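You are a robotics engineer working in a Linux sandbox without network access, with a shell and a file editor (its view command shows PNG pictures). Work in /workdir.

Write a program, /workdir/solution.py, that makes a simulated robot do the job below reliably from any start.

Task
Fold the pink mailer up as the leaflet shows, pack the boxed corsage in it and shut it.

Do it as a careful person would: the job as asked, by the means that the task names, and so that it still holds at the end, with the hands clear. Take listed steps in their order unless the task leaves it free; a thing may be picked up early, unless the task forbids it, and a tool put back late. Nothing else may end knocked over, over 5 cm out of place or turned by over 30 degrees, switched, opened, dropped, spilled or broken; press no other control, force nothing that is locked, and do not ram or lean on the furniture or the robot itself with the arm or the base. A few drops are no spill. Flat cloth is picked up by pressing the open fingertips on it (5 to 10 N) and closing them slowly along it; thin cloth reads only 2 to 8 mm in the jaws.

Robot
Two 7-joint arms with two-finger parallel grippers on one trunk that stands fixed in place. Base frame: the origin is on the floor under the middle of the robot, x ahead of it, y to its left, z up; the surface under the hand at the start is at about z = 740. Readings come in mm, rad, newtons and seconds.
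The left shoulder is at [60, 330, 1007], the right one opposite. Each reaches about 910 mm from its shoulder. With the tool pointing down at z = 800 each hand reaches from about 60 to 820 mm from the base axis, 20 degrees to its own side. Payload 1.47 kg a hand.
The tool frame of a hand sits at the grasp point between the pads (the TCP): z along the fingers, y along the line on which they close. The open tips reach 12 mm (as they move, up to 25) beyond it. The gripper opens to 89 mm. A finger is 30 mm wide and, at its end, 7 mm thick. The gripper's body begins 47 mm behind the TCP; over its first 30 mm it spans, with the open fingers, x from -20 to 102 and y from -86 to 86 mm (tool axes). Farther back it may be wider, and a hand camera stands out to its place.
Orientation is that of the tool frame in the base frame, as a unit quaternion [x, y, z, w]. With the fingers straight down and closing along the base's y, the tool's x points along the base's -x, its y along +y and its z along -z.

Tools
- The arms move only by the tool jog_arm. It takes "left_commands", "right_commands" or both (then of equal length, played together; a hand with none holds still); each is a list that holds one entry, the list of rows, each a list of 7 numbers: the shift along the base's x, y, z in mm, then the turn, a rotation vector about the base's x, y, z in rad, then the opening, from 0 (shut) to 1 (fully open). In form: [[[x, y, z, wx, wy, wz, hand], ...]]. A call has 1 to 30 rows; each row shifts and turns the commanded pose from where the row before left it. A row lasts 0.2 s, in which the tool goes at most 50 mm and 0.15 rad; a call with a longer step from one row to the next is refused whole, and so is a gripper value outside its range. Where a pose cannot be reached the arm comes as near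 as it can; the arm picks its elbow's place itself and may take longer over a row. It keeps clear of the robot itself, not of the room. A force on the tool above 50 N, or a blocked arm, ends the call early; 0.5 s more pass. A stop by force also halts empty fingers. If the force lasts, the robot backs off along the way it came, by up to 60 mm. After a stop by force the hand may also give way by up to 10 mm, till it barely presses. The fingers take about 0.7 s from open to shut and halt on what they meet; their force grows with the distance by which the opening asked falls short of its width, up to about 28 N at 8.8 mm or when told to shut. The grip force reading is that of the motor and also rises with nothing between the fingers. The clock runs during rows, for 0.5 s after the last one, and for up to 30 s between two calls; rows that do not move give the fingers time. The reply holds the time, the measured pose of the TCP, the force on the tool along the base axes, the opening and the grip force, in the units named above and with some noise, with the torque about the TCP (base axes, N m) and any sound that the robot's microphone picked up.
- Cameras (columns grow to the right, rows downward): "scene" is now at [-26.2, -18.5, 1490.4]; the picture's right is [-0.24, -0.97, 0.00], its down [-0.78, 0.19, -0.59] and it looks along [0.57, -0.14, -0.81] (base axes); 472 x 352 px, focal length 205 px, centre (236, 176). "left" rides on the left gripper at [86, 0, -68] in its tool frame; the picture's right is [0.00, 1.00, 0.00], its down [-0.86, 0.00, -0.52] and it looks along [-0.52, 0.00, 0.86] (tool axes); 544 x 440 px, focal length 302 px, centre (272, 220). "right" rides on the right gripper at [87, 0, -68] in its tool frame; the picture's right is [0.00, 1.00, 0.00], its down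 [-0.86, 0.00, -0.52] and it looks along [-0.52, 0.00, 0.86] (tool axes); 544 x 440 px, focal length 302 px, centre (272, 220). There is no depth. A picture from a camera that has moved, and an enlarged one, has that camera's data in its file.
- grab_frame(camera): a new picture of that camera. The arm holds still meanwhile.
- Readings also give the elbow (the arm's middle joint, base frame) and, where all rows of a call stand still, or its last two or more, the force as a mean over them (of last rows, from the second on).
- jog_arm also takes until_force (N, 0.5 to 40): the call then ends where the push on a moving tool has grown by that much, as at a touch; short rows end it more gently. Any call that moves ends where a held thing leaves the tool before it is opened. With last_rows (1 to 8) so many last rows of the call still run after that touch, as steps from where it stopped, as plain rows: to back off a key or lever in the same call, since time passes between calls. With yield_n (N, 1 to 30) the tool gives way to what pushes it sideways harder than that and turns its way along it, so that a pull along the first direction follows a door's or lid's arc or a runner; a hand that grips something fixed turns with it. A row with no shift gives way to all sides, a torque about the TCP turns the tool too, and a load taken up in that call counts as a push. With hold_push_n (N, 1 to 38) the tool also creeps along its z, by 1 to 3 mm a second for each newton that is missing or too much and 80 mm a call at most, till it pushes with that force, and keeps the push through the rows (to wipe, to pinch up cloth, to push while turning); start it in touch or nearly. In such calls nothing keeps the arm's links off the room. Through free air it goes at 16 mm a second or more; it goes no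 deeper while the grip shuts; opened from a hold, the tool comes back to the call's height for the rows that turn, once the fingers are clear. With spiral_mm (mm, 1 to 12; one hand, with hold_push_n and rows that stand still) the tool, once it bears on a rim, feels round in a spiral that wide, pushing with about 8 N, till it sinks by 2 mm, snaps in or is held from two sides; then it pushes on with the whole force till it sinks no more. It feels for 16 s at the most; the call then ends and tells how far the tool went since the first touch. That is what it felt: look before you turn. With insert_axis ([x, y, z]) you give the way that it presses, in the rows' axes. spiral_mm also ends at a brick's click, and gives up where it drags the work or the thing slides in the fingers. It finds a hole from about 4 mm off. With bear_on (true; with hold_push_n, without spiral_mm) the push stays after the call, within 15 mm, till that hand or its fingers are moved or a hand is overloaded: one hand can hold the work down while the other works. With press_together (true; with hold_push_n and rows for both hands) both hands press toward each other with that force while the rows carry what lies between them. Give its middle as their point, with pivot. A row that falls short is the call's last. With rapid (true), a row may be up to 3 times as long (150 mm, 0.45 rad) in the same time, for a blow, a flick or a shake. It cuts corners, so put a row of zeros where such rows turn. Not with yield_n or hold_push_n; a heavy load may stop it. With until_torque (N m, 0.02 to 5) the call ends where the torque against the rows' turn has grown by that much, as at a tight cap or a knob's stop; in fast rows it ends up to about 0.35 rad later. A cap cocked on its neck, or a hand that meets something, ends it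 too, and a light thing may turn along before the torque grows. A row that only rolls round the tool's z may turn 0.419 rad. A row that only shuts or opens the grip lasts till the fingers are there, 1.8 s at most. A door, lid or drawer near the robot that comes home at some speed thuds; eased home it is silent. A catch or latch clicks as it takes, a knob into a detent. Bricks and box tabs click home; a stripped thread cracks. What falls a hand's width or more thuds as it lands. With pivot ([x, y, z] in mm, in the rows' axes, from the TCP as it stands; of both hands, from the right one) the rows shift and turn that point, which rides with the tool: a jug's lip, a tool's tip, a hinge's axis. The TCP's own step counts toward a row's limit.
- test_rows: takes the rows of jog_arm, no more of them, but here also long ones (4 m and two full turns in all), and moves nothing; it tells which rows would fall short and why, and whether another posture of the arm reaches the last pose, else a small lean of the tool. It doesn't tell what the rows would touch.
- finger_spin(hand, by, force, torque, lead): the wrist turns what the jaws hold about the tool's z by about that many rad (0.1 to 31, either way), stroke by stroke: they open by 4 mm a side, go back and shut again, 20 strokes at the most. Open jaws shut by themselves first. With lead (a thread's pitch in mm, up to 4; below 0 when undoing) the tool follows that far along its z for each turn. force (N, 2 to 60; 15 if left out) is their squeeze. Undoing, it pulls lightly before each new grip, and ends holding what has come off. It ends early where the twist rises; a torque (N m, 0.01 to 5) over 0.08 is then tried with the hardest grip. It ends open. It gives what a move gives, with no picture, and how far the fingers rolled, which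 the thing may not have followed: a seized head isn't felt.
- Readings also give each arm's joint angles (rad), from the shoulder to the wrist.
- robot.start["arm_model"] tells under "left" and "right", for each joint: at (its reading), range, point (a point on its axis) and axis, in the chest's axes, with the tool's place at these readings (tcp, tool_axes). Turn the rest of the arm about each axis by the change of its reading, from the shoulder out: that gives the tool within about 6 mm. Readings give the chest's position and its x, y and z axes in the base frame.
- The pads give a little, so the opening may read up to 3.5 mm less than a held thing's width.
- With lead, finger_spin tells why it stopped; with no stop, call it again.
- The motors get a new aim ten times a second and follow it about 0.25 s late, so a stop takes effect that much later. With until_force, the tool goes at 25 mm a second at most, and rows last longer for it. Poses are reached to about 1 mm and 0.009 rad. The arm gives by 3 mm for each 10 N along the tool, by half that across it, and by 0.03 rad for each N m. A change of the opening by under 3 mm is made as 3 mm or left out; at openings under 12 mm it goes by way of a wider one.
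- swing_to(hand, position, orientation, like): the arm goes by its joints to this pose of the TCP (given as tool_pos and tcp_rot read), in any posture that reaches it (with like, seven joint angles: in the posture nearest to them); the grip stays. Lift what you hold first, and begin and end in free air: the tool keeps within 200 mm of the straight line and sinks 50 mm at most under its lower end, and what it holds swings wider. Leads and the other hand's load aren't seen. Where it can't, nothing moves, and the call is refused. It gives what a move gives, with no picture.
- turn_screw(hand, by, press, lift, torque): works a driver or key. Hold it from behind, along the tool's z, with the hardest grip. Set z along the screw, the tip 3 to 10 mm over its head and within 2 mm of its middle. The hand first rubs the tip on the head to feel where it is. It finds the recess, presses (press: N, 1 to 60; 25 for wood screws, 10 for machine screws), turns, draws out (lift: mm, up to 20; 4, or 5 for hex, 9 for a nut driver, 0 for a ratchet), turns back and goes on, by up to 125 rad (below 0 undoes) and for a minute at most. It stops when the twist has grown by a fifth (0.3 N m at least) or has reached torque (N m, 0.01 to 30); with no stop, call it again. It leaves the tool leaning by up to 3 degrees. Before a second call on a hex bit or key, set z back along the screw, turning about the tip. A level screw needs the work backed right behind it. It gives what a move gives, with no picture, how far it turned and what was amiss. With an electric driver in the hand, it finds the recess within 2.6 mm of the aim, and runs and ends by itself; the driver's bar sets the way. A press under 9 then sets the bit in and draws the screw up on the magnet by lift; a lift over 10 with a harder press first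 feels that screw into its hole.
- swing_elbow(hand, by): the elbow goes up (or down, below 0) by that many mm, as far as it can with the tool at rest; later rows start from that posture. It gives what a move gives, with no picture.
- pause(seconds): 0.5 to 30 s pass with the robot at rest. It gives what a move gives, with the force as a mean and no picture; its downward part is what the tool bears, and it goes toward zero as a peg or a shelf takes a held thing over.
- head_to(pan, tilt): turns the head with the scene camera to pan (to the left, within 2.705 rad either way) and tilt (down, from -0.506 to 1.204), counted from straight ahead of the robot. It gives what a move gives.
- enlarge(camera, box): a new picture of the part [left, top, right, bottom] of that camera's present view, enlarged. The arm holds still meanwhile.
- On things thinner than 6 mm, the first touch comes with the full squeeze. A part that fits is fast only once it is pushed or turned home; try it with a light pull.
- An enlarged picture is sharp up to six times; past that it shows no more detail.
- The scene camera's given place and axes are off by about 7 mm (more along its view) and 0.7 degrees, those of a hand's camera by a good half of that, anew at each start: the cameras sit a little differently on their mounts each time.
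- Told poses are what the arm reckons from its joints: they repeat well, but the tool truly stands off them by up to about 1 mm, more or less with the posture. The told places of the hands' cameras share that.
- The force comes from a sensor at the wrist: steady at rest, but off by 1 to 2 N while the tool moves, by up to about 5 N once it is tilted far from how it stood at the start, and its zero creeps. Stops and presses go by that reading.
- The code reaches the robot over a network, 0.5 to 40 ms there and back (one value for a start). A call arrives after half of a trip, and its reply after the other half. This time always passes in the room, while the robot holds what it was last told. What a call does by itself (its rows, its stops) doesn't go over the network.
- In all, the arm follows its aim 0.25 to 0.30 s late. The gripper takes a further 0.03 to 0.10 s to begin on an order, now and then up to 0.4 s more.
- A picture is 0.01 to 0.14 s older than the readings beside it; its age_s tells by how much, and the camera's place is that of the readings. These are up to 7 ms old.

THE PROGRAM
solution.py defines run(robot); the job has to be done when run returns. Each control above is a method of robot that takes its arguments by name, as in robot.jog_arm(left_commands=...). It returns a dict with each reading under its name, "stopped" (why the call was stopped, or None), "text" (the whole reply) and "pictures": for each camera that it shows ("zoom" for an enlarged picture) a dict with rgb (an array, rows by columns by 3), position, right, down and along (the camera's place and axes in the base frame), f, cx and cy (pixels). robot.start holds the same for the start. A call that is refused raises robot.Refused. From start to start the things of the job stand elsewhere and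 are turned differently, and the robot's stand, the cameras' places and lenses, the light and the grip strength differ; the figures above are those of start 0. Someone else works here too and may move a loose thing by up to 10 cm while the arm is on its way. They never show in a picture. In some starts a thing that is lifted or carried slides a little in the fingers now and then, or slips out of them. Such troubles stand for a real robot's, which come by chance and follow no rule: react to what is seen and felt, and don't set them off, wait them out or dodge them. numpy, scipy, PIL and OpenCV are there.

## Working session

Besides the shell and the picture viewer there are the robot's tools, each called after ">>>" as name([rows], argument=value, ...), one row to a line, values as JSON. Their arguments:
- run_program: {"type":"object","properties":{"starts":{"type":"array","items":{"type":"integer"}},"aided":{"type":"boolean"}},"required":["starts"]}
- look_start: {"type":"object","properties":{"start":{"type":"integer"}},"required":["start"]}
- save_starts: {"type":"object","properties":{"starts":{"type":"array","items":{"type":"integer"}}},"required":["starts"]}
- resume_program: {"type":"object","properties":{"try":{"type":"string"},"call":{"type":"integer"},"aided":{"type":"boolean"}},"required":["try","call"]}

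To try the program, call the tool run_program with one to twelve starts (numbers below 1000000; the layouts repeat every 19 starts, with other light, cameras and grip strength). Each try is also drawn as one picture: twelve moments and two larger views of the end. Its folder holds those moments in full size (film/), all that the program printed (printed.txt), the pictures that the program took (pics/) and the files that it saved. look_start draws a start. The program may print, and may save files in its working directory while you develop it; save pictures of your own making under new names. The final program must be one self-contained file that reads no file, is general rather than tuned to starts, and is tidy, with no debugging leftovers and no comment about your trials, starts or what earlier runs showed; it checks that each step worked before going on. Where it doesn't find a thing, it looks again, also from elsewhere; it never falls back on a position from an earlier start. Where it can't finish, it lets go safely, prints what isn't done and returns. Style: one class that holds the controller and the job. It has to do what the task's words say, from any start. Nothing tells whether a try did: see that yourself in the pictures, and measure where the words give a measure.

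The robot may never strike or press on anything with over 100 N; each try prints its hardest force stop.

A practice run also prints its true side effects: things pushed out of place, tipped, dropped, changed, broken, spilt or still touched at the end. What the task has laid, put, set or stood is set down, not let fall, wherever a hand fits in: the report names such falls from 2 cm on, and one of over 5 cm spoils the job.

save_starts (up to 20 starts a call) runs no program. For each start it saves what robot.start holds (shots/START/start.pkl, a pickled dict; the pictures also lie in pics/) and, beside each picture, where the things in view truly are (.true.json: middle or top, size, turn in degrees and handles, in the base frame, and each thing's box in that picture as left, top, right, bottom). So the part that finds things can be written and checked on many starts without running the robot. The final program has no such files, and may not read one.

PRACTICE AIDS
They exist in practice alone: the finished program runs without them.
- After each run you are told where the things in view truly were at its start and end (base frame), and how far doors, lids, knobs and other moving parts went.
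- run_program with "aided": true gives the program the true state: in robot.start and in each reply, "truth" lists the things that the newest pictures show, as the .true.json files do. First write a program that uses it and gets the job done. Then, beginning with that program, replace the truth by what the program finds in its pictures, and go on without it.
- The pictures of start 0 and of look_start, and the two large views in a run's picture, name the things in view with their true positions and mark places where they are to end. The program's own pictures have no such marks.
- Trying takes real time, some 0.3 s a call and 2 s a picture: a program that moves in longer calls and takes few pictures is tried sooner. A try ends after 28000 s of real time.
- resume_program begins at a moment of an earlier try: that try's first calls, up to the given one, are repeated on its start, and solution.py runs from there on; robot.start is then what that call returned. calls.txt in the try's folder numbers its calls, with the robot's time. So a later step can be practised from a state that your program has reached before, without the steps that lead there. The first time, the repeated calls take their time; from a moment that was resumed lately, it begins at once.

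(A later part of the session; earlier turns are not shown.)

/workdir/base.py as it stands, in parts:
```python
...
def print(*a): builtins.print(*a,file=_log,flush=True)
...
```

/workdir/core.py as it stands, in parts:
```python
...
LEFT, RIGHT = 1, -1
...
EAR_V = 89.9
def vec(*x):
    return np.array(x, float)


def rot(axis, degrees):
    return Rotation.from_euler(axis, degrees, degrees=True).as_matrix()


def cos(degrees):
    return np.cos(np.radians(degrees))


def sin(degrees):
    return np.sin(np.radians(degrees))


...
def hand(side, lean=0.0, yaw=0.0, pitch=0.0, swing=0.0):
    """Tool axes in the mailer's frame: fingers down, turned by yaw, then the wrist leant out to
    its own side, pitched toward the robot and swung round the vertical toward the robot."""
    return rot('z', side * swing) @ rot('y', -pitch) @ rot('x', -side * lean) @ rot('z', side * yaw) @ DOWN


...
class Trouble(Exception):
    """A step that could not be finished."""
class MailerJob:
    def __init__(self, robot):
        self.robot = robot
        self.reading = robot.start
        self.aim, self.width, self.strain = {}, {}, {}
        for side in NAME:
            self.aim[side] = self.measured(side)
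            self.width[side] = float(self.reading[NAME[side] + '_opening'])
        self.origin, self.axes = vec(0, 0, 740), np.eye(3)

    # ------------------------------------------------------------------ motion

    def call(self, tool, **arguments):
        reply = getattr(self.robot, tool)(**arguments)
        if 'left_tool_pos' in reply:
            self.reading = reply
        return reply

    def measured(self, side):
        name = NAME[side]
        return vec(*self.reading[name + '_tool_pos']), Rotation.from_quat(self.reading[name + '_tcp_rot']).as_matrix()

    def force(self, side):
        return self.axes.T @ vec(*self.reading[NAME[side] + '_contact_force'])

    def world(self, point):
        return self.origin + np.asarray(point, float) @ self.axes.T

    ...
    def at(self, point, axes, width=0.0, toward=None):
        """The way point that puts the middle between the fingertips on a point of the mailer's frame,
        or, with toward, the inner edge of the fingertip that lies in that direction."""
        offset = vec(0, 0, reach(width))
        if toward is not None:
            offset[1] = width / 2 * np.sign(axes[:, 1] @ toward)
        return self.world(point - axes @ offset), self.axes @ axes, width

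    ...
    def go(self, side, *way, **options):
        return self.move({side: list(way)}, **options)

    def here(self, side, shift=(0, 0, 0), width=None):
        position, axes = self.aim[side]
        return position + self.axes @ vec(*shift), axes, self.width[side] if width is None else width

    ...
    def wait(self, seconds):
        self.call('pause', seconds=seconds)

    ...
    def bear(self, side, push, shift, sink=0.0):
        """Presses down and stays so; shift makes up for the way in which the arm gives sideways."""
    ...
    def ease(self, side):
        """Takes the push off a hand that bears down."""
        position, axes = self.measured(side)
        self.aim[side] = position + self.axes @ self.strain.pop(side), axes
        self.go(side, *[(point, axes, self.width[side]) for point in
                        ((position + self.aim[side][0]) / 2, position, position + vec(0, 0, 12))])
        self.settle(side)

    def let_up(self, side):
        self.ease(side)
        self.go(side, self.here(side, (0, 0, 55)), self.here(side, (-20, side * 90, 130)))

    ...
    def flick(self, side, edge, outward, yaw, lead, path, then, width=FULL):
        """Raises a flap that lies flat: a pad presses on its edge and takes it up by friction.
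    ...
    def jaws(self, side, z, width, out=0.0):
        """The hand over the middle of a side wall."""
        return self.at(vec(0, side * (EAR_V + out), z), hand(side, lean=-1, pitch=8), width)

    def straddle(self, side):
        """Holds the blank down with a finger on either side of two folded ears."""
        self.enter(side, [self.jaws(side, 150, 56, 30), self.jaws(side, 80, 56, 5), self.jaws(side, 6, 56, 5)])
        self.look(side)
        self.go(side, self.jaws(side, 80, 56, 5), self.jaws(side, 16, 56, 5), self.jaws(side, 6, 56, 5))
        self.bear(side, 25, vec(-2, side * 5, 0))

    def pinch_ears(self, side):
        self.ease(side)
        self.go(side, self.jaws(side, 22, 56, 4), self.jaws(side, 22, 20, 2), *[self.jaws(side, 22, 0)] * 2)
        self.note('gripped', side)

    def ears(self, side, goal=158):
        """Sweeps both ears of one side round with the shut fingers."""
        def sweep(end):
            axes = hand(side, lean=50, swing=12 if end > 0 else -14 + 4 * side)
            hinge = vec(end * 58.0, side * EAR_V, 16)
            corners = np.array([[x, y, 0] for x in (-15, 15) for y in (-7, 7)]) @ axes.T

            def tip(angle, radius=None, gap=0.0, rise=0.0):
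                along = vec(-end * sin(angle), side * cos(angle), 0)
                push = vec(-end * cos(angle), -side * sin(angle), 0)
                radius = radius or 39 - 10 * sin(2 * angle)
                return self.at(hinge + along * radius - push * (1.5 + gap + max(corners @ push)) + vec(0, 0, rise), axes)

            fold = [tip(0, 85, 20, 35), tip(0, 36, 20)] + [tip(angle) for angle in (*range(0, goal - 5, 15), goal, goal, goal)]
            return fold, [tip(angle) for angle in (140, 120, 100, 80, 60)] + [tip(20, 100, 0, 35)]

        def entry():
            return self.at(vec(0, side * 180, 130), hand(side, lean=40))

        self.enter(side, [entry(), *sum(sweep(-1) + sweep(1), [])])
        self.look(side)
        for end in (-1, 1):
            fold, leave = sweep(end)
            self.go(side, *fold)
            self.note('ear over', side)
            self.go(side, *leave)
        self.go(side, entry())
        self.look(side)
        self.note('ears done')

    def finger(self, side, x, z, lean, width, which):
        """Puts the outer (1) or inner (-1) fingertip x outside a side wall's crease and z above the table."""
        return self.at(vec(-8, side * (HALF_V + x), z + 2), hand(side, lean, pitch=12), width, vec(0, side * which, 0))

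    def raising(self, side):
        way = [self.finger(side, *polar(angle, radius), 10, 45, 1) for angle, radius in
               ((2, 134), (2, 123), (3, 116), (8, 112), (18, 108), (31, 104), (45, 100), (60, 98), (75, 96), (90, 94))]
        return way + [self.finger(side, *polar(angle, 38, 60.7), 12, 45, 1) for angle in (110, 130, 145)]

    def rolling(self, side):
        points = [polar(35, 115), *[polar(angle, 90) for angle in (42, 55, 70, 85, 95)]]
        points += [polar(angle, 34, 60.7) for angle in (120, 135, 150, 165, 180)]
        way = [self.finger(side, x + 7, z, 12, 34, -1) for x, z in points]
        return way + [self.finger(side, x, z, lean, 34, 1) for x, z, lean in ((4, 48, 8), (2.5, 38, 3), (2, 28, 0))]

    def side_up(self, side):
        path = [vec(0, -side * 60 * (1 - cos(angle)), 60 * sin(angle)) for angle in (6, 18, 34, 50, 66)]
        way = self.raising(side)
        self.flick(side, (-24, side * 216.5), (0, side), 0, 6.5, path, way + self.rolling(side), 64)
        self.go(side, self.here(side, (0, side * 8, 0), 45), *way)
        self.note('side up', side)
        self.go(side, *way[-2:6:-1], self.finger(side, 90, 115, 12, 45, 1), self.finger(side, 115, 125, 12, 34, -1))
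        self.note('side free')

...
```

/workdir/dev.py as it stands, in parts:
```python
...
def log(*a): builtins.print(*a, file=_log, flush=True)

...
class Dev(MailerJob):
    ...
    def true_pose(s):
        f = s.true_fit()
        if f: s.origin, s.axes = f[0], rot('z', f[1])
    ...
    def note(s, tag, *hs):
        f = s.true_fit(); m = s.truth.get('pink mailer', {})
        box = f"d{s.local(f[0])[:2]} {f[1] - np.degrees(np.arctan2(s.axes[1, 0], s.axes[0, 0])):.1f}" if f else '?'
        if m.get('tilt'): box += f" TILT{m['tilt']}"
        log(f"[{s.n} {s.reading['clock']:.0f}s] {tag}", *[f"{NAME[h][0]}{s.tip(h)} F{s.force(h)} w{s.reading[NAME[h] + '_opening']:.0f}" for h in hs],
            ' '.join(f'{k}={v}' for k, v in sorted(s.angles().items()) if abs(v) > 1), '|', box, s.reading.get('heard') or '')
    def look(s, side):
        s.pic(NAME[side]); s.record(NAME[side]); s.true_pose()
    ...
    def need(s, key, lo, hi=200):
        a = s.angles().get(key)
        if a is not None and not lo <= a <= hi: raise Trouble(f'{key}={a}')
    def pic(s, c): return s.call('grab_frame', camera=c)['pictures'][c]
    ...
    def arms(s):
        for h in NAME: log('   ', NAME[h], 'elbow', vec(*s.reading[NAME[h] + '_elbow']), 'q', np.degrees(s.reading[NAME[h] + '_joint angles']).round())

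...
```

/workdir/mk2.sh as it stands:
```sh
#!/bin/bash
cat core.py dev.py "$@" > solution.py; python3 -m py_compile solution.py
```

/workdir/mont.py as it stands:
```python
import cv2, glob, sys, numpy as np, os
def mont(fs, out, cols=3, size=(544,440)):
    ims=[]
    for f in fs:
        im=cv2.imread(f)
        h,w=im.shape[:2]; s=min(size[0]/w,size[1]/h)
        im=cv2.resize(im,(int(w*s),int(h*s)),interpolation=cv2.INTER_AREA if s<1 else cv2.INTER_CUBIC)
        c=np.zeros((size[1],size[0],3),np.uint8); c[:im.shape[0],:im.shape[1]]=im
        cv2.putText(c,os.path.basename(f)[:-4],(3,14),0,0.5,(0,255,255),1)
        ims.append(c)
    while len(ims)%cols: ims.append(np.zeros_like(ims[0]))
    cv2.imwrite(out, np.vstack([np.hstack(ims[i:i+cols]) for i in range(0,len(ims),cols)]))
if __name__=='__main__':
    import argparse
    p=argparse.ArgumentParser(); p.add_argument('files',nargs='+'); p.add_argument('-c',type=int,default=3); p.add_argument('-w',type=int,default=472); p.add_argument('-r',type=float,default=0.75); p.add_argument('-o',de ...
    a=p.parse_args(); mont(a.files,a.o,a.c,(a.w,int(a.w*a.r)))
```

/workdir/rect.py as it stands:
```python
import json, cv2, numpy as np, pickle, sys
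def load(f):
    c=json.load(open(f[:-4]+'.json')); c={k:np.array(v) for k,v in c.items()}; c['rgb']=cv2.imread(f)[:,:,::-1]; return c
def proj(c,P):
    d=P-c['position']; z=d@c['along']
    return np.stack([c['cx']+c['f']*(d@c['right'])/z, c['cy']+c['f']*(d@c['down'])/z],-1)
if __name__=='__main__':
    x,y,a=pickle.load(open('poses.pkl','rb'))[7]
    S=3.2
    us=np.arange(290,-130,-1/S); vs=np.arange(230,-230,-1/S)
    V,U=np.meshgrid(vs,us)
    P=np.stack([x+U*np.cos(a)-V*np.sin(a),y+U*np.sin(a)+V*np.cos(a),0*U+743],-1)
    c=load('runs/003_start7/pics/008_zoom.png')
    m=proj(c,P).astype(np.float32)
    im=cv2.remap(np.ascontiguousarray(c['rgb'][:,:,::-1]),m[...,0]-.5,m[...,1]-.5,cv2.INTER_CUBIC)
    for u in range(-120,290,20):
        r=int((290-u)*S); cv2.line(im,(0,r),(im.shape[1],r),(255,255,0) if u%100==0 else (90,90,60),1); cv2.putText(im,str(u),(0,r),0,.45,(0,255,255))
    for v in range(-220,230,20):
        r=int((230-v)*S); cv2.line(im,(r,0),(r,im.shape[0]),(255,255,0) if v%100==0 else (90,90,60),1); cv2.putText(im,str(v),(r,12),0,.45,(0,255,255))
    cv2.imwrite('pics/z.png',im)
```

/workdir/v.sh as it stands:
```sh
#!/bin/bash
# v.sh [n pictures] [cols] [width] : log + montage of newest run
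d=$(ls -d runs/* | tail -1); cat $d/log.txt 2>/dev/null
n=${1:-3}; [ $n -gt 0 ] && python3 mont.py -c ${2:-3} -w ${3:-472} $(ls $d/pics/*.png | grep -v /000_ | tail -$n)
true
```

```bash
cd /workdir; python3 - <<'EOF'
s=open('core.py').read()
i=s.index("    def side_up(self, side):")
s=s[:i]+'''    def seat(self, side, u, z, width, pitch=36, out=0.0):
        """The jaws astride a side wall, pitched so far that the palm can reach its top."""
        return self.at(vec(u, side * (EAR_V + out), z), hand(side, pitch=pitch), width)

    def seating(self, side):
        return [self.seat(side, 8, 31, 34, 24, -12)] + [self.seat(side, 28, 31, width, out=out) for width, out in
                                                        ((34, -12), (28, -8), (20, -4), (14, -2))]

    def side_up(self, side):
        path = [vec(0, -side * 60 * (1 - cos(angle)), 60 * sin(angle)) for angle in (6, 18, 34, 50, 66)]
        way = self.raising(side)
        self.flick(side, (-24, side * 216.5), (0, side), 0, 6.5, path, way + self.rolling(side) + self.seating(side), 64)
        self.go(side, self.here(side, (0, side * 8, 0), 45), *way)
        self.note('side up', side)
        self.go(side, *way[-2:6:-1], self.finger(side, 90, 115, 12, 45, 1), self.finger(side, 115, 125, 12, 34, -1))
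        self.note('side free')

    def side_over(self, side, first):
        self.look(side)
        way = self.rolling(side)
        self.go(side, *way[:10])
        self.note('rolled', side)
        if first:
            self.bear(-side, 23, vec(-1.5, -side * 5, 0), 14)
        self.go(side, *way[10:])
        self.note('down', side)
        self.go(side, *self.seating(side), *[self.seat(side, 28, 31, 0)] * 12)
        self.note('pinched', side, -side)

    def latch(self, side):
        """Presses the top of a rolled wall down with the palm and squeezes till its tabs click home."""
        press = dict(bear_on=True, insert_axis=[0, 0, -1])
        self.go(side, *[self.here(side, (0, side * (4 + 0.5 * side * self.force(side)[1]), 0), 14)] * 3)
        self.note('loose', side)
        clicks = 0
        for push, width in ((12, 14), (22, 14), (30, 14), (30, 0), (30, 0)):
            self.go(side, *[self.here(side, (-1, side * (width > 0), 0), width)] * 6, hold_push_n=push, **press)
            clicks += self.reading['text'].count('click')
            self.note(f'push {push} {width}', side)
            if clicks:
                break
        self.strain[side] = vec(-4, side * 2, -12)
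        return clicks

    def free_ears(self, side):
        self.ease(side)
        self.go(side, *[self.here(side, width=30)] * 2, self.jaws(side, 85, 30), self.jaws(side, 130, 30, 70))
'''
s=s.replace("def ears(self, side, goal=158):","def ears(self, side, goal=162):")
s=s.replace("""            self.note('ear over', side)
""","""            self.note('ear over', side)
            self.wait(6.5)
""")
open('core.py','w').write(s)
EOF
sed -i "s/s.reading.get('heard') or ''/' '.join(l for l in s.reading['text'].split('\\\\n') if l.startswith('heard'))/" dev.py; grep -n heard dev.py
cat > t3.py <<'EOF'
START=46
def main(j):
    j.strain[LEFT]=vec(-2.4,0.8,-7.6); j.width[RIGHT]=0; j.width[LEFT]=0
    j.pic('left'); j.pic('right'); j.true_pose(); j.note('start',LEFT,RIGHT)
    j.ears(RIGHT); j.need("rfe",60); j.need("rbe",60)
    j.straddle(RIGHT)
    j.let_up(LEFT)
    j.ears(LEFT); j.need('lfe',55); j.need('lbe',55)
    j.side_up(LEFT); j.need('low',20)
    j.pinch_ears(RIGHT)
    j.side_over(LEFT,True)
    if not j.latch(LEFT): raise Trouble('no click')
    j.arms()
    j.free_ears(RIGHT); j.look(RIGHT); j.note('free',RIGHT,LEFT)
    j.side_up(RIGHT); j.need('row',20)
    j.side_over(RIGHT,False)
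    if not j.latch(RIGHT): raise Trouble('no click')
    j.arms()
EOF
./mk2.sh t3.py
```

```text
51:            ' '.join(f'{k}={v}' for k, v in sorted(s.angles().items()) if abs(v) > 1), '|', box, ' '.join(l for l in s.reading['text'].split('\n') if l.startswith('heard')))
```

>>> resume_program(try="024_start3", call=46, aided=true)

```text
start 3: the program ran to its end; ended at 212 s after 51 calls; force stops 1, the hardest at 50 N; side effects: mailer is still touched; mailer right front ear is still touched; mailer right back ear is still touched; mailer right side is still touched; mailer left side is still touched; mailer left roll is still touched; picture: runs/049_start3/film.png
truly, at the start (base frame, mm): pink mailer middle [344.0, 89.0, 741.0], turned -97.0 degrees; boxed corsage middle [502.0, -124.0, 757.0], turned 157.0 degrees; pink mailer inside top [348.0, 88.0, 743.0], turned -97.0 degrees; pink mailer right back ear middle [413.0, -36.0, 741.0], turned to 0.0 degrees (shut 90.0, open 0.0); pink mailer right lid wing middle [501.0, -35.0, 741.0], turned to 0.0 degrees (shut 90.0, open 0.0); pink mailer right inner wall middle [320.0, -98.0, 741.0], turned to 0.0 degrees (shut 90.0, open 0.0); pink mailer right wall top middle [324.0, -66.0, 741.0], turned to 0.0 degrees (shut 90.0, open 0.0); pink mailer right outer wall middle [328.0, -33.0, 741.0], turned to -0.0 degrees (shut 90.0, open 0.0); pink mailer left inner wall middle [367.0, 275.0, 741.0], turned to 0.0 degrees (shut 90.0, open 0.0); pink mailer left wall top middle [363.0, 243.0, 741.0], turned to 0.0 degrees (shut 90.0, open 0.0); pink mailer left outer wall middle [359.0, 211.0, 741.0], turned to -0.0 degrees (shut 90.0, open 0.0); pink mailer left back ear middle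 [442.0, 192.0, 741.0], turned to 0.0 degrees (shut 90.0, open 0.0); pink mailer left front ear middle [274.0, 213.0, 741.0], turned to -0.0 degrees (shut 90.0, open 0.0); pink mailer lid middle [513.0, 67.0, 741.0], turned to -0.0 degrees (shut 90.0, open 0.0); pink mailer back wall middle [429.0, 78.0, 741.0], turned to -0.0 degrees (shut 90.0, open 0.0); pink mailer left lid wing middle [527.0, 170.0, 741.0], turned to 0.0 degrees (shut 90.0, open 0.0)
truly, at the end (base frame, mm): pink mailer middle [352.0, 99.0, 742.0], turned -93.0 degrees; boxed corsage middle [502.0, -124.0, 757.0], turned 157.0 degrees; pink mailer inside top [356.0, 99.0, 743.0], turned -93.0 degrees; pink mailer left inner wall middle [357.0, 186.0, 774.0], turned to 110.3 degrees (shut 90.0, open 0.0); pink mailer left outer wall middle [358.0, 193.0, 771.0], turned to 90.0 degrees (shut 90.0, open 0.0); pink mailer left back ear middle [388.0, 188.0, 769.0], turned to 89.6 degrees (shut 90.0, open 0.0); pink mailer left wall top middle [357.0, 189.0, 802.0], turned to 69.8 degrees (shut 90.0, open 0.0); pink mailer right front ear middle [317.0, 11.0, 769.0], turned to 90.1 degrees (shut 90.0, open 0.0); pink mailer right back ear middle [379.0, 8.0, 770.0], turned to 90.1 degrees (shut 90.0, open 0.0); pink mailer right outer wall middle [346.0, -23.0, 742.0], turned to 0.1 degrees (shut 90.0, open 0.0); pink mailer left front ear middle [327.0, 191.0, 769.0], turned to 89.6 degrees (shut 90.0, open 0.0); pink mailer right wall top middle [344.0, -56.0, 742.0], turned to 0.3 degrees (shut 90.0, open 0.0); pink mailer left lid wing middle [408.0, 200.0, 856.0], turned to -1.5 degrees (shut 90.0, open 0.0); pink mailer back wall middle [408.0, 96.0, 772.0], turned to 91.0 degrees (shut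 90.0, open 0.0); pink mailer right inner wall middle [342.0, -88.0, 742.0], turned to 0.2 degrees (shut 90.0, open 0.0); pink mailer front wall middle [297.0, 102.0, 771.0], turned to 91.4 degrees (shut 90.0, open 0.0)
truly, parts that move: pink mailer right back ear turns from 90 (shut) to 0 (open) degrees: 0 at the start, -1.1 to 155.5 on the way, 90.1 at the end; pink mailer right lid wing turns from 90 (shut) to 0 (open) degrees: 0 at the start, 0 to 1.3 on the way, 1.2 at the end; pink mailer right inner wall turns from 90 (shut) to 0 (open) degrees: 0 at the start, 0 to 0.3 on the way, 0.2 at the end; pink mailer right wall top turns from 90 (shut) to 0 (open) degrees: 0 at the start, -0.3 to 0.3 on the way, 0.3 at the end; pink mailer right outer wall turns from 90 (shut) to 0 (open) degrees: -0 at the start, -0 to 0.5 on the way, 0.1 at the end; pink mailer left inner wall turns from 90 (shut) to 0 (open) degrees: 0 at the start, 0 to 130.8 on the way, 110.3 at the end; pink mailer left wall top turns from 90 (shut) to 0 (open) degrees: 0 at the start, 0 to 69.9 on the way, 69.8 at the end; pink mailer left outer wall turns from 90 (shut) to 0 (open) degrees: -0 at the start, -0.1 to 90.6 on the way, 90 at the end
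```

```bash
cd /workdir; ./v.sh 0 | cut -c1-230
```

```text
[48 89s] start l[ -0.2 135.4   5.5] F[-1.6 -2.8 21.3] w0 r[   0.2 -219.2  269.3] F[ 0.2  0.1 -0.4] w0 bw=80 fw=80 lid=8 tf=2 | d[0. 0.] 0.0 
[48 89s] plan right stay 8.31 best 0.61 [-42. -45.  60. 157.  85.  76. 148.] bw=80 fw=80 lid=8 tf=2 | d[0. 0.] 0.0 
[52 100s] ear over r[-28.8 -52.1  16.3] F[ 1.   0.  -0.1] w0 bw=80 fw=72 rfe=158 | d[0.5 0.1] 0.3 
[55 114s] ear over r[ 27.8 -52.8  15.8] F[-0.3 -0.1 -0.2] w0 bw=74 fw=72 lid=7 rbe=156 rfe=93 | d[-0.1  0.5] -0.1 
[59 125s] ears done bw=74 rbe=91 rfe=93 | d[0. 0.] 0.0 
[59 125s] plan right stay 3.81 best 0.13 [ -21.  -24.   69.  136.   20.   50. -144.] bw=74 rbe=91 rfe=93 | d[0. 0.] 0.0 
[64 137s] pressed r[ -0.8 -93.5   4. ] F[-1.7  0.4 25.5] w60 bw=74 fw=72 rbe=91 rfe=93 | d[0.  0.1] 0.0 
[69 146s] ear over l[-28.5  51.8  16.6] F[ 0.7  0.5 -0.6] w0 bw=74 fw=74 lfe=158 rbe=91 rfe=93 | d[ 0.2 -0.1] 0.0 
[72 159s] ear over l[28.  51.5 16.6] F[-0.8  0.1  0. ] w0 bw=74 fw=74 lbe=156 lfe=93 lid=7 rbe=91 rfe=93 | d[ 0.2 -0.1] 0.0 
[76 169s] ears done bw=74 fw=74 lfe=93 lid=7 rbe=91 rfe=93 | d[0. 0.] 0.0 
[76 169s] plan left stay 5.21 best 0.55 [  59.  -53.  -52.  158.  -40.   66. -143.] bw=74 fw=74 lfe=93 lid=7 rbe=91 rfe=93 | d[0. 0.] 0.0 
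[82 183s] flicked 0.6 l[-23.5 143.2  59.8] F[-0.5  3.8  6.7] w66 bw=73 fw=74 lbe=92 lfe=93 liw=64 lwt=8 rbe=91 rfe=93 | d[-0.  -2.3] 0.3 
[83 184s] released bw=73 fw=74 lbe=92 lfe=93 liw=28 rbe=91 rfe=93 | d[-0.  -2.3] 0.3 
[84 187s] side up l[-8.9 39.9 90. ] F[0.5 0.6 1.4] w45 fw=74 lbe=92 lfe=93 lid=7 liw=76 low=73 lwt=13 rbe=91 rfe=93 | d[-0.1 -2.4] 0.2 
[85 190s] side free bw=73 fw=74 lid=7 liw=36 low=33 rbe=91 rfe=93 | d[-0.  -2.3] 0.3 
STOP 86 stopped in row 3 (right hand): the held thing left the tool; the commanded pose is now the measured one
[87 192s] gripped r[  0.1 -89.8  22.1] F[0.4 0.  0.4] w3 bw=73 fw=74 lid=7 liw=36 low=33 rbe=91 rfe=91 | d[ 0.1 -0.7] -0.1 
[89 195s] rolled l[-6.4 84.1 68.9] F[ 1.4 -0.3  2.9] w34 fw=74 lbe=92 lfe=93 liw=78 low=88 lwt=12 rbe=91 rfe=91 | d[ 0.2 -0.3] -0.1 
[90 198s] pressed r[  0.6 -89.8   4.8] F[-0.1 -0.8 21.4] w3 fw=92 lbe=92 lfe=93 liw=79 llw=-3 low=89 lwt=11 rbe=90 rfe=90 | d[0.2 0.5] -0.1 
[91 199s] down l[-7.6 77.6 31.1] F[-1.  -1.6  2.3] w34 fw=92 lbe=92 lfe=93 liw=131 llw=-2 low=90 lwt=12 rbe=90 rfe=90 | d[0.2 0.5] -0.1 
[92 204s] pinched l[28.3 89.2 30.9] F[-2.1 -2.1  1. ] w11 r[  1.  -88.8   4.9] F[-1.3 -0.3 24.1] w3 bw=91 lbe=90 lfe=90 liw=126 llw=-2 low=91 lwt=50 rbe=90 rfe=90 | d[1.5 1. ] -0.4 
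[93 205s] loose l[28.7 89.7 30.9] F[-0.8 -6.5 -0.5] w15 bw=91 lbe=90 lfe=90 liw=126 llw=-2 low=91 lwt=48 rbe=90 rfe=90 | d[1.4 1.5] -0.4 
[94 206s] push 12 14 l[28.4 90.2 23.4] F[-2.1 -3.7 15.1] w14 bw=91 lbe=90 lfe=90 liw=124 llw=-2 low=90 lwt=52 rbe=90 rfe=90 | d[1.4 1.5] -0.4 
[95 208s] push 22 14 l[28.  90.6 22.2] F[-2.3 -5.6 17.7] w14 bw=91 lbe=90 lfe=90 liw=121 llw=-2 low=90 lwt=56 rbe=90 rfe=90 | d[1.4 1.5] -0.4 
[96 210s] push 30 14 l[27.8 90.  20. ] F[-3.7 -4.3 29.9] w14 bw=91 lbe=90 lfe=90 liw=107 llw=-2 low=90 lwt=70 rbe=90 rfe=90 | d[1.4 1.5] -0.4 
STOP 97 stopped in row 6 (left hand): the force on the tool passed its limit at 50 N (the readings are from after the stop); the
    left elbow [ 100.9  343.1 1301.9] q [  76.   -7.  -54.  161. -124.   18.  -42.]
    right elbow [  54.1 -175.1 1261. ] q [ -72.  -24.  128.  138.   28.   26. -144.]
TROUBLE stop
[97 212s] end l[28.5 90.7 20.6] F[-0.3 -1.1  0.6] w9 r[  1.4 -88.1   5. ] F[1.3 0.3 0. ] w3 bw=91 lbe=90 lfe=90 liw=110 llw=-2 low=90 lwt=70 rbe=90 rfe=90 | d[1.7 1.5] -0.4 
```

```bash
cd /workdir; python3 - <<'EOF'
s=open('core.py').read()
i=s.index("    def latch(self, side):"); k=s.index("    def free_ears")
s=s[:i]+'''    def latch(self, side):
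        """Presses the top of a rolled wall down with the palm and squeezes till its tabs click home."""
        self.go(side, *[self.here(side, (0, side * (3 + 0.5 * side * self.force(side)[1]), 0), 14)] * 3)
        self.note('loose', side)
        self.go(side, self.here(side, (0, 0, -7)), *[self.here(side, (-2, side * 2, -16))] * 3, step=4)
        heard = self.clicks
        for push in (30, 33, 36):
            self.note('push', side)
            sink = np.clip(0.4 * (push - self.force(side)[2]), -8, 8)
            self.go(side, *[self.here(side, (-0.3 * sink, 0, -sink))] * 4, step=4)
            self.note(f'push {push}', side)
            self.go(side, *[self.here(side, width=0)] * 8)
            self.note('shut', side)
            self.go(side, *[self.here(side, width=14)] * 4)
            self.note('open', side)
            if self.clicks > heard:
                break
        self.go(side, *[self.here(side, (0, -side * 3, 4), 0)] * 4)
        self.note('kept', side)
        self.go(side, *[self.here(side)] * 3, hold_push_n=22, bear_on=True, insert_axis=[0, 0, -1])
        self.note('kept', side)
        self.strain[side] = vec(-4, side * 2, -8)
        return self.clicks > heard

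'''+s[k:]
s=s.replace("""        if 'left_tool_pos' in reply:
""","""        self.clicks += reply['text'].count('click')
        if 'left_tool_pos' in reply:
""")
s=s.replace("""        self.origin, self.axes = vec(0, 0, 740), np.eye(3)
""","""        self.origin, self.axes = vec(0, 0, 740), np.eye(3)
        self.clicks = 0
""")
s=s.replace("*[self.seat(side, 28, 31, 0)] * 12)","*[self.seat(side, 28, 31, 0)] * 18)")
open('core.py','w').write(s)
EOF
cat > t3.py <<'EOF'
START=92
def main(j):
    j.strain[RIGHT]=vec(-1.5,-5,-8.7); j.width[RIGHT]=0; j.width[LEFT]=0
    j.pic('left'); j.pic('right'); j.true_pose(); j.wait(1); j.note('start',LEFT,RIGHT)
    if not j.latch(LEFT): raise Trouble('no click')
    j.arms()
    j.free_ears(RIGHT); j.look(RIGHT); j.note('free',RIGHT,LEFT)
    j.side_up(RIGHT); j.need('row',20)
    j.side_over(RIGHT,False)
    if not j.latch(RIGHT): raise Trouble('no click')
    j.arms()
EOF
./mk2.sh t3.py
```

```text
(no output)
```

>>> resume_program(try="049_start3", call=92, aided=true)

```text
start 3: the program ran to its end; ended at 212 s after 7 calls; force stops 1, the hardest at 50 N; side effects: mailer is still touched; mailer right front ear is still touched; mailer right back ear is still touched; mailer right side is still touched; mailer left side is still touched; mailer left roll is still touched; picture: runs/050_start3/film.png
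truly, at the start (base frame, mm): pink mailer middle [344.0, 89.0, 741.0], turned -97.0 degrees; boxed corsage middle [502.0, -124.0, 757.0], turned 157.0 degrees; pink mailer inside top [348.0, 88.0, 743.0], turned -97.0 degrees; pink mailer right back ear middle [413.0, -36.0, 741.0], turned to 0.0 degrees (shut 90.0, open 0.0); pink mailer right lid wing middle [501.0, -35.0, 741.0], turned to 0.0 degrees (shut 90.0, open 0.0); pink mailer right inner wall middle [320.0, -98.0, 741.0], turned to 0.0 degrees (shut 90.0, open 0.0); pink mailer right wall top middle [324.0, -66.0, 741.0], turned to 0.0 degrees (shut 90.0, open 0.0); pink mailer right outer wall middle [328.0, -33.0, 741.0], turned to -0.0 degrees (shut 90.0, open 0.0); pink mailer left inner wall middle [367.0, 275.0, 741.0], turned to 0.0 degrees (shut 90.0, open 0.0); pink mailer left wall top middle [363.0, 243.0, 741.0], turned to 0.0 degrees (shut 90.0, open 0.0); pink mailer left outer wall middle [359.0, 211.0, 741.0], turned to -0.0 degrees (shut 90.0, open 0.0); pink mailer left back ear middle [442.0, 192.0, 741.0], turned to 0.0 degrees (shut 90.0, open 0.0); pink mailer left front ear middle [274.0, 213.0, 741.0], turned to -0.0 degrees (shut 90.0, open 0.0); pink mailer lid middle [513.0, 67.0, 741.0], turned to -0.0 degrees (shut 90.0, open 0.0); pink mailer back wall middle [429.0, 78.0, 741.0], turned to -0.0 degrees (shut 90.0, open 0.0); pink mailer left lid wing middle [527.0, 170.0, 741.0], turned to 0.0 degrees (shut 90.0, open 0.0)
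truly, at the end (base frame, mm): pink mailer middle [353.0, 99.0, 742.0], turned -93.0 degrees; boxed corsage middle [502.0, -124.0, 757.0], turned 157.0 degrees; pink mailer inside top [357.0, 99.0, 743.0], turned -93.0 degrees; pink mailer left inner wall middle [358.0, 186.0, 774.0], turned to 110.3 degrees (shut 90.0, open 0.0); pink mailer left outer wall middle [359.0, 192.0, 771.0], turned to 90.0 degrees (shut 90.0, open 0.0); pink mailer left wall top middle [359.0, 189.0, 802.0], turned to 69.7 degrees (shut 90.0, open 0.0); pink mailer right front ear middle [317.0, 11.0, 769.0], turned to 90.1 degrees (shut 90.0, open 0.0); pink mailer right back ear middle [379.0, 8.0, 769.0], turned to 90.2 degrees (shut 90.0, open 0.0); pink mailer right outer wall middle [346.0, -24.0, 742.0], turned to 0.1 degrees (shut 90.0, open 0.0); pink mailer left front ear middle [328.0, 191.0, 769.0], turned to 89.6 degrees (shut 90.0, open 0.0); pink mailer right wall top middle [344.0, -57.0, 742.0], turned to 0.3 degrees (shut 90.0, open 0.0); pink mailer left lid wing middle [410.0, 200.0, 856.0], turned to -1.5 degrees (shut 90.0, open 0.0); pink mailer back wall middle [409.0, 96.0, 771.0], turned to 91.0 degrees (shut 90.0, open 0.0); pink mailer right inner wall middle [343.0, -89.0, 742.0], turned to 0.2 degrees (shut 90.0, open 0.0); pink mailer front wall middle [298.0, 102.0, 771.0], turned to 91.4 degrees (shut 90.0, open 0.0); pink mailer lid middle [403.0, 96.0, 855.0], turned to 4.7 degrees (shut 90.0, open 0.0)
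truly, parts that move: pink mailer right back ear turns from 90 (shut) to 0 (open) degrees: 0 at the start, -1.1 to 155.5 on the way, 90.2 at the end; pink mailer right lid wing turns from 90 (shut) to 0 (open) degrees: 0 at the start, 0 to 1.3 on the way, 1.2 at the end; pink mailer right inner wall turns from 90 (shut) to 0 (open) degrees: 0 at the start, 0 to 0.3 on the way, 0.2 at the end; pink mailer right wall top turns from 90 (shut) to 0 (open) degrees: 0 at the start, -0.3 to 0.3 on the way, 0.3 at the end; pink mailer right outer wall turns from 90 (shut) to 0 (open) degrees: -0 at the start, -0 to 0.2 on the way, 0.1 at the end; pink mailer left inner wall turns from 90 (shut) to 0 (open) degrees: 0 at the start, 0 to 130.8 on the way, 110.3 at the end; pink mailer left wall top turns from 90 (shut) to 0 (open) degrees: 0 at the start, 0 to 69.8 on the way, 69.7 at the end; pink mailer left outer wall turns from 90 (shut) to 0 (open) degrees: -0 at the start, -0.1 to 90.6 on the way, 90 at the end
```

```bash
cd /workdir; ./v.sh 0 | cut -c1-230
```

```text
[95 205s] start l[26.3 88.9 30.7] F[-1.3 -0.5  0.9] w9 r[  0.4 -90.    4.9] F[-1.8 -0.4 24.7] w3 bw=91 lbe=90 lfe=90 liw=123 llw=-2 low=90 lwt=56 rbe=90 rfe=90 | d[0.2 0.1] -0.3 
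[96 206s] loose l[26.7 90.5 31.4] F[-0.4 -3.8  0. ] w14 bw=91 lbe=90 lfe=90 liw=123 llw=-2 low=90 lwt=53 rbe=90 rfe=90 | d[0. 0.] 0.0 
[97 208s] push l[26.3 89.5 20.6] F[-4.4 -3.1 26.3] w14 bw=91 lbe=90 lfe=90 liw=107 llw=-2 low=90 lwt=70 rbe=90 rfe=90 | d[0.5 0.4] -0.3 
[98 210s] push 30 l[26.1 89.3 20.1] F[-5.9 -1.4 31.3] w14 bw=91 lbe=90 lfe=90 liw=107 llw=-2 low=90 lwt=70 rbe=90 rfe=90 | d[0.5 0.4] -0.3 
STOP 99 stopped in row 8 (left hand): the force on the tool passed its limit at 50 N (the readings are from after the stop); the
    left elbow [ 100.9  340.9 1301.9] q [  76.   -6.  -55.  160. -125.   17.  -41.]
    right elbow [  54.9 -174.1 1260.9] q [ -73.  -24.  128.  137.   28.   26. -144.]
TROUBLE stop
[99 212s] end l[27.1 89.7 19.8] F[-1.  -0.3  3.7] w9 r[  1.6 -89.5   5. ] F[1.6 0.7 0.2] w3 bw=91 lbe=90 lfe=90 liw=110 llw=-2 low=90 lwt=70 rbe=90 rfe=90 | d[1.5 0.6] -0.2 
```

```bash
cd /workdir; python3 - <<'EOF'
s=open('core.py').read()
i=s.index("    def latch(self, side):"); k=s.index("    def free_ears")
s=s[:i]+'''    def lean_on(self, side, push, out=0.0):
        """Sinks or rises till a hand that is in touch presses down with about this force."""
        sink = np.clip(0.42 * (push - self.force(side)[2]), -14, 14)
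        self.go(side, *[self.here(side, (-0.2 * sink, side * out, -sink))] * 2, step=4)

    def latch(self, side):
        """Presses the top of a rolled wall down with the palm and squeezes till its tabs click home."""
        self.go(side, *[self.here(side, (0, side * (3 + 0.5 * side * self.force(side)[1]), 0), 13)] * 3)
        self.note('loose', side)
        self.go(side, self.here(side, (0, side * 2, -11)), step=4)
        heard = self.clicks
        for attempt in range(4):
            self.note('touch', side)
            self.lean_on(side, 30 + 2 * attempt, 1)
            self.note('push', side)
            if self.clicks > heard:
                break
            self.lean_on(side, 16, -1)
            self.note('less', side)
            self.go(side, *[self.here(side, width=0)] * 9)
            self.note('shut', side)
            self.go(side, *[self.here(side, width=13)] * 3)
        self.lean_on(side, 14, -4)
        self.go(side, *[self.here(side, width=0)] * 4)
        self.note('kept', side)
        self.go(side, *[self.here(side)] * 4, hold_push_n=22, bear_on=True, insert_axis=[0, 0, -1])
        self.note('kept', side)
        self.strain[side] = vec(-2, side * 1, -8)
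        return self.clicks > heard

'''+s[k:]
open('core.py','w').write(s)
EOF
./mk2.sh t3.py
```

```text
(no output)
```

>>> resume_program(try="049_start3", call=92, aided=true)

```text
start 3: the program ran to its end; ended at 216 s after 10 calls; force stops 1, the hardest at 53 N; side effects: mailer is still touched; mailer right front ear is still touched; mailer right back ear is still touched; mailer right side is still touched; mailer left roll is still touched; mailer left inner is still touched; picture: runs/051_start3/film.png
truly, at the start (base frame, mm): pink mailer middle [344.0, 89.0, 741.0], turned -97.0 degrees; boxed corsage middle [502.0, -124.0, 757.0], turned 157.0 degrees; pink mailer inside top [348.0, 88.0, 743.0], turned -97.0 degrees; pink mailer right back ear middle [413.0, -36.0, 741.0], turned to 0.0 degrees (shut 90.0, open 0.0); pink mailer right lid wing middle [501.0, -35.0, 741.0], turned to 0.0 degrees (shut 90.0, open 0.0); pink mailer right inner wall middle [320.0, -98.0, 741.0], turned to 0.0 degrees (shut 90.0, open 0.0); pink mailer right wall top middle [324.0, -66.0, 741.0], turned to 0.0 degrees (shut 90.0, open 0.0); pink mailer right outer wall middle [328.0, -33.0, 741.0], turned to -0.0 degrees (shut 90.0, open 0.0); pink mailer left inner wall middle [367.0, 275.0, 741.0], turned to 0.0 degrees (shut 90.0, open 0.0); pink mailer left wall top middle [363.0, 243.0, 741.0], turned to 0.0 degrees (shut 90.0, open 0.0); pink mailer left outer wall middle [359.0, 211.0, 741.0], turned to -0.0 degrees (shut 90.0, open 0.0); pink mailer left back ear middle [442.0, 192.0, 741.0], turned to 0.0 degrees (shut 90.0, open 0.0); pink mailer left front ear middle [274.0, 213.0, 741.0], turned to -0.0 degrees (shut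 90.0, open 0.0); pink mailer lid middle [513.0, 67.0, 741.0], turned to -0.0 degrees (shut 90.0, open 0.0); pink mailer back wall middle [429.0, 78.0, 741.0], turned to -0.0 degrees (shut 90.0, open 0.0); pink mailer left lid wing middle [527.0, 170.0, 741.0], turned to 0.0 degrees (shut 90.0, open 0.0)
truly, at the end (base frame, mm): pink mailer middle [353.0, 99.0, 742.0], turned -93.0 degrees; boxed corsage middle [502.0, -124.0, 757.0], turned 157.0 degrees; pink mailer inside top [357.0, 99.0, 743.0], turned -93.0 degrees; pink mailer left inner wall middle [357.0, 185.0, 774.0], turned to 107.8 degrees (shut 90.0, open 0.0); pink mailer left outer wall middle [358.0, 192.0, 771.0], turned to 89.8 degrees (shut 90.0, open 0.0); pink mailer left wall top middle [358.0, 189.0, 802.0], turned to 69.0 degrees (shut 90.0, open 0.0); pink mailer right front ear middle [317.0, 11.0, 769.0], turned to 90.1 degrees (shut 90.0, open 0.0); pink mailer right back ear middle [379.0, 8.0, 769.0], turned to 90.2 degrees (shut 90.0, open 0.0); pink mailer left front ear middle [327.0, 191.0, 769.0], turned to 89.5 degrees (shut 90.0, open 0.0); pink mailer right outer wall middle [346.0, -24.0, 742.0], turned to 0.1 degrees (shut 90.0, open 0.0); pink mailer right wall top middle [344.0, -56.0, 742.0], turned to 0.3 degrees (shut 90.0, open 0.0); pink mailer left lid wing middle [409.0, 200.0, 856.0], turned to -1.4 degrees (shut 90.0, open 0.0); pink mailer back wall middle [409.0, 96.0, 771.0], turned to 90.8 degrees (shut 90.0, open 0.0); pink mailer right inner wall middle [342.0, -89.0, 742.0], turned to 0.2 degrees (shut 90.0, open 0.0); pink mailer front wall middle [297.0, 102.0, 771.0], turned to 91.2 degrees (shut 90.0, open 0.0); pink mailer lid middle [403.0, 96.0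, 855.0], turned to 4.7 degrees (shut 90.0, open 0.0)
truly, parts that move: pink mailer right back ear turns from 90 (shut) to 0 (open) degrees: 0 at the start, 0 to 90.3 on the way, 90.2 at the end; pink mailer right lid wing turns from 90 (shut) to 0 (open) degrees: 0 at the start, 0 to 0 on the way, 0 at the end; pink mailer right inner wall turns from 90 (shut) to 0 (open) degrees: 0 at the start, 0 to 0.2 on the way, 0.2 at the end; pink mailer right wall top turns from 90 (shut) to 0 (open) degrees: 0 at the start, 0 to 0.3 on the way, 0.3 at the end; pink mailer right outer wall turns from 90 (shut) to 0 (open) degrees: -0 at the start, -0 to 0.2 on the way, 0.1 at the end; pink mailer left inner wall turns from 90 (shut) to 0 (open) degrees: 0 at the start, 0 to 126.1 on the way, 107.8 at the end; pink mailer left wall top turns from 90 (shut) to 0 (open) degrees: 0 at the start, 0 to 69.8 on the way, 69 at the end; pink mailer left outer wall turns from 90 (shut) to 0 (open) degrees: -0 at the start, -0 to 90.6 on the way, 89.8 at the end
```

```bash
cd /workdir; ./v.sh 0 | cut -c1-230
```

```text
[95 205s] start l[26.1 88.9 30.7] F[-1.4 -0.6  1. ] w9 r[  0.3 -90.1   4.9] F[-1.6 -0.2 24.3] w3 bw=91 fw=92 lfe=90 lid=5 liw=123 llw=-2 low=90 lwt=56 rbe=90 rfe=90 | d[0.2 0. ] -0.2 
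[96 206s] loose l[26.4 90.  31.5] F[ 0.2 -3.2  0.1] w13 bw=91 fw=92 lfe=90 lid=5 liw=122 llw=-2 low=90 lwt=54 rbe=90 rfe=90 | d[-0.   0.2] -0.0 
[97 208s] touch l[27.1 89.9 23.5] F[-3.  -5.9 12.6] w13 bw=91 fw=92 lfe=90 lid=5 liw=122 llw=-2 low=90 lwt=55 rbe=90 rfe=90 | d[-0.   0.2] -0.0 
[98 209s] push l[26.  89.6 19.8] F[-7.9 -1.7 35.3] w12 bw=91 fw=92 lfe=90 lid=5 liw=108 low=90 lwt=70 rbe=90 rfe=90 | d[0.2 0.2] -0.0 
[99 210s] less l[27.1 90.1 22. ] F[-1.3 -5.1  8.5] w13 bw=91 fw=92 lfe=90 lid=5 liw=109 low=90 lwt=69 rbe=90 rfe=90 | d[0.4 0.2] -0.2 
[100 213s] shut l[27.  89.4 22.1] F[-0.8 -6.8  7.1] w9 bw=91 fw=92 lfe=90 lid=5 liw=111 low=90 lwt=69 rbe=90 rfe=90 | d[-0.   0.4] 0.1 
[101 214s] touch l[26.8 89.5 22.6] F[ 0.7 -0.2  2.7] w13 bw=91 fw=92 lfe=90 lid=5 liw=110 llw=-2 low=90 lwt=67 rbe=90 rfe=90 | d[-0.   0.4] 0.1 
STOP 102 stopped in row 5 (left hand): the force on the tool passed its limit at 53 N (the readings are from after the stop); the
    left elbow [ 102.9  337.9 1301. ] q [  76.   -5.  -56.  160. -126.   14.  -40.]
    right elbow [  54.2 -174.  1260.9] q [ -72.  -24.  128.  137.   28.   26. -144.]
TROUBLE stop
[102 216s] end l[24.6 89.3 18.4] F[-0.8 -2.6  4.5] w13 r[  0.8 -89.4   5. ] F[ 1.2  0.6 -0.3] w3 bw=91 fw=91 lfe=90 lid=5 liw=108 low=90 lwt=69 rbe=90 rfe=90 | d[0.6 0.4] -0.1 
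```

```bash
cd /workdir; cat > t3.py <<'EOF'
START=92
def main(j):
    j.strain[RIGHT]=vec(-1.5,-5,-8.7); j.width[RIGHT]=0; j.width[LEFT]=0
    j.pic('left'); j.true_pose(); j.wait(1); j.note('start',LEFT,RIGHT)
    s=LEFT
    j.go(s,*[j.here(s,(0,s*(3+.5*s*j.force(s)[1]),0),14)]*3); j.note('loose',s)
    j.go(s,j.here(s,(0,s*3,-11)),step=4); j.note('touch',s)
    sink=.3*(28-j.force(s)[2]); j.go(s,*[j.here(s,(-.2*sink,s*.6*sink,-sink))]*2,step=3); j.note('push',s)
    for k in range(4):
        p,R,w=j.aim[s]+(j.width[s],)
        c=j.world(vec(-28,s*88.5,65))+j.aim[s][0]-j.measured(s)[0]; T=j.axes@rot('x',s*1.5)@j.axes.T
        j.go(s,*[(c+T@(p-c),T@R,w)]*3); j.note('rock',s); log(j.reading['left_wrist_torque'])
EOF
./mk2.sh t3.py
```

```text
(no output)
```

>>> resume_program(try="049_start3", call=92, aided=true)

```text
start 3: the program ran to its end; ended at 214 s after 9 calls; force stops 0; side effects: mailer is still touched; mailer right front ear is still touched; mailer right back ear is still touched; mailer right side is still touched; mailer left roll is still touched; mailer left inner is still touched; picture: runs/052_start3/film.png
truly, at the start (base frame, mm): pink mailer middle [344.0, 89.0, 741.0], turned -97.0 degrees; boxed corsage middle [502.0, -124.0, 757.0], turned 157.0 degrees; pink mailer inside top [348.0, 88.0, 743.0], turned -97.0 degrees; pink mailer right back ear middle [413.0, -36.0, 741.0], turned to 0.0 degrees (shut 90.0, open 0.0); pink mailer right lid wing middle [501.0, -35.0, 741.0], turned to 0.0 degrees (shut 90.0, open 0.0); pink mailer right inner wall middle [320.0, -98.0, 741.0], turned to 0.0 degrees (shut 90.0, open 0.0); pink mailer right wall top middle [324.0, -66.0, 741.0], turned to 0.0 degrees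 (shut 90.0, open 0.0); pink mailer right outer wall middle [328.0, -33.0, 741.0], turned to -0.0 degrees (shut 90.0, open 0.0); pink mailer left inner wall middle [367.0, 275.0, 741.0], turned to 0.0 degrees (shut 90.0, open 0.0); pink mailer left wall top middle [363.0, 243.0, 741.0], turned to 0.0 degrees (shut 90.0, open 0.0); pink mailer left outer wall middle [359.0, 211.0, 741.0], turned to -0.0 degrees (shut 90.0, open 0.0); pink mailer left back ear middle [442.0, 192.0, 741.0], turned to 0.0 degrees (shut 90.0, open 0.0); pink mailer left front ear middle [274.0, 213.0, 741.0], turned to -0.0 degrees (shut 90.0, open 0.0); pink mailer lid middle [513.0, 67.0, 741.0], turned to -0.0 degrees (shut 90.0, open 0.0); pink mailer back wall middle [429.0, 78.0, 741.0], turned to -0.0 degrees (shut 90.0, open 0.0); pink mailer left lid wing middle [527.0, 170.0, 741.0], turned to 0.0 degrees (shut 90.0, open 0.0)
truly, at the end (base frame, mm): pink mailer middle [352.0, 99.0, 741.0], turned -93.0 degrees; boxed corsage middle [502.0, -124.0, 757.0], turned 157.0 degrees; pink mailer inside top [356.0, 99.0, 743.0], turned -93.0 degrees; pink mailer left inner wall middle [357.0, 186.0, 774.0], turned to 110.5 degrees (shut 90.0, open 0.0); pink mailer left outer wall middle [358.0, 192.0, 771.0], turned to 90.0 degrees (shut 90.0, open 0.0); pink mailer left wall top middle [357.0, 189.0, 802.0], turned to 69.6 degrees (shut 90.0, open 0.0); pink mailer right front ear middle [316.0, 11.0, 769.0], turned to 90.2 degrees (shut 90.0, open 0.0); pink mailer right back ear middle [378.0, 8.0, 769.0], turned to 90.3 degrees (shut 90.0, open 0.0); pink mailer right outer wall middle [345.0, -24.0, 742.0], turned to 0.2 degrees (shut 90.0, open 0.0); pink mailer left front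 ear middle [327.0, 191.0, 769.0], turned to 89.5 degrees (shut 90.0, open 0.0); pink mailer right wall top middle [343.0, -57.0, 742.0], turned to 0.3 degrees (shut 90.0, open 0.0); pink mailer left lid wing middle [409.0, 200.0, 856.0], turned to -1.5 degrees (shut 90.0, open 0.0); pink mailer right inner wall middle [341.0, -89.0, 742.0], turned to 0.2 degrees (shut 90.0, open 0.0); pink mailer back wall middle [408.0, 96.0, 771.0], turned to 91.0 degrees (shut 90.0, open 0.0); pink mailer front wall middle [297.0, 102.0, 771.0], turned to 91.5 degrees (shut 90.0, open 0.0); pink mailer lid middle [402.0, 96.0, 855.0], turned to 4.6 degrees (shut 90.0, open 0.0)
truly, parts that move: pink mailer right back ear turns from 90 (shut) to 0 (open) degrees: 0 at the start, 0 to 90.3 on the way, 90.3 at the end; pink mailer right lid wing turns from 90 (shut) to 0 (open) degrees: 0 at the start, 0 to 0 on the way, 0 at the end; pink mailer right inner wall turns from 90 (shut) to 0 (open) degrees: 0 at the start, 0 to 0.2 on the way, 0.2 at the end; pink mailer right wall top turns from 90 (shut) to 0 (open) degrees: 0 at the start, 0 to 0.3 on the way, 0.3 at the end; pink mailer right outer wall turns from 90 (shut) to 0 (open) degrees: -0 at the start, -0 to 0.2 on the way, 0.2 at the end; pink mailer left inner wall turns from 90 (shut) to 0 (open) degrees: 0 at the start, 0 to 126.1 on the way, 110.5 at the end; pink mailer left wall top turns from 90 (shut) to 0 (open) degrees: 0 at the start, 0 to 69.6 on the way, 69.6 at the end; pink mailer left outer wall turns from 90 (shut) to 0 (open) degrees: -0 at the start, -0 to 90.6 on the way, 90 at the end
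```

```bash
cd /workdir; ./v.sh 0 | cut -c1-230
```

```text
[94 205s] start l[26.2 89.  30.7] F[-1.6 -0.4  1. ] w9 r[  0.3 -90.1   4.9] F[-1.5 -0.6 24.5] w3 bw=91 fw=92 lfe=90 lid=5 liw=123 llw=-2 low=90 lwt=55 rbe=90 rfe=90 | d[0. 0.] 0.0 
[95 206s] loose l[26.7 90.4 31.3] F[-0.4 -3.9 -0.1] w14 bw=91 fw=92 lfe=90 lid=5 liw=123 llw=-2 low=90 lwt=53 rbe=90 rfe=90 | d[-0.   0.2] -0.0 
[96 208s] touch l[26.8 90.9 23.7] F[-3.1 -5.7 13.4] w14 bw=91 fw=92 lfe=90 lid=5 liw=123 llw=-2 low=90 lwt=55 rbe=90 rfe=90 | d[-0.   0.2] -0.0 
[97 209s] push l[26.4 90.6 20.7] F[-6.9 -8.  26.3] w14 bw=91 fw=92 lfe=90 lid=5 liw=110 llw=-2 low=90 lwt=69 rbe=90 rfe=90 | d[0.4 0.2] -0.2 
OFF 98 left [ 2.  -6.2  5.8] 0.031 [-4.  -9.9 22.6] 
[98 210s] rock l[26.5 91.4 20.8] F[-4.  -9.9 22.6] w15 bw=91 fw=92 lfe=90 lid=5 liw=109 llw=-2 low=90 lwt=69 rbe=90 rfe=90 | d[0.4 0.2] -0.2 
[-0.06, 1.12, 0.19]
OFF 99 left [ 1.8 -6.3  6.1] 0.035 [ -3.4 -10.2  21.8] 
[99 211s] rock l[26.2 92.4 21.2] F[ -3.4 -10.2  21.8] w15 bw=91 fw=92 lfe=90 lid=5 liw=110 llw=-2 low=90 lwt=70 rbe=90 rfe=90 | d[0.4 0.2] -0.2 
[-0.1, 1.08, 0.1]
OFF 100 left [ 1.9 -6.7  6.1] 0.038 [ -1.8 -11.4  18.2] 
[100 212s] rock l[26.4 92.9 21.3] F[ -1.8 -11.4  18.2] w16 bw=91 fw=92 lfe=90 lid=5 liw=110 llw=-2 low=90 lwt=70 rbe=90 rfe=90 | d[0.4 0.4] -0.1 
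[-0.36, 1.12, -0.04]
OFF 101 left [ 1.9 -7.2  6.2] 0.045 [ -1.  -10.9  16. ] 
[101 214s] rock l[26.4 93.3 21.6] F[ -1.  -10.9  16. ] w17 bw=91 fw=92 lfe=90 lid=5 liw=110 llw=-2 low=90 lwt=70 rbe=90 rfe=90 | d[0.4 0.4] -0.1 
[-0.52, 1.14, -0.22]
```

```bash
cd /workdir; cat > /tmp/a.py <<'EOF'
import sys; sys.path.insert(0,'/workdir')
from rect import *
import json
L=[json.loads(l) for l in open('runs/049_start3/looks.jsonl')]
for l in L: print(l['n'],l['cam'],l['pose'])
EOF
python3 /tmp/a.py; ls runs/049_start3/pics/*.png; python3 mont.py -c 3 -w 544 $(ls runs/049_start3/pics/*.png | tail -3)
```

```text
51 right [349.86253345517616, 97.90668349379673, -2.4074007999744067]
59 right [349.88782768651043, 98.35184515814205, -2.4420269002541675]
62 right [349.98375441824896, 98.47217267618021, -2.4997879664621143]
68 left [350.01624558175104, 98.52782732381979, -2.499787966462114]
76 left [350.30556924816483, 98.2760772803823, -2.5965824073919173]
79 left [350.30556924816483, 98.2760772803823, -2.5965824073919173]
88 left [350.4, 97.6, -2.6959478764951665]
runs/049_start3/pics/062_right.png
runs/049_start3/pics/063_left.png
runs/049_start3/pics/064_right.png
runs/049_start3/pics/068_right.png
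runs/049_start3/pics/080_right.png
runs/049_start3/pics/084_right.png
runs/049_start3/pics/091_left.png
runs/049_start3/pics/101_left.png
runs/049_start3/pics/105_left.png
runs/049_start3/pics/115_left.png
```

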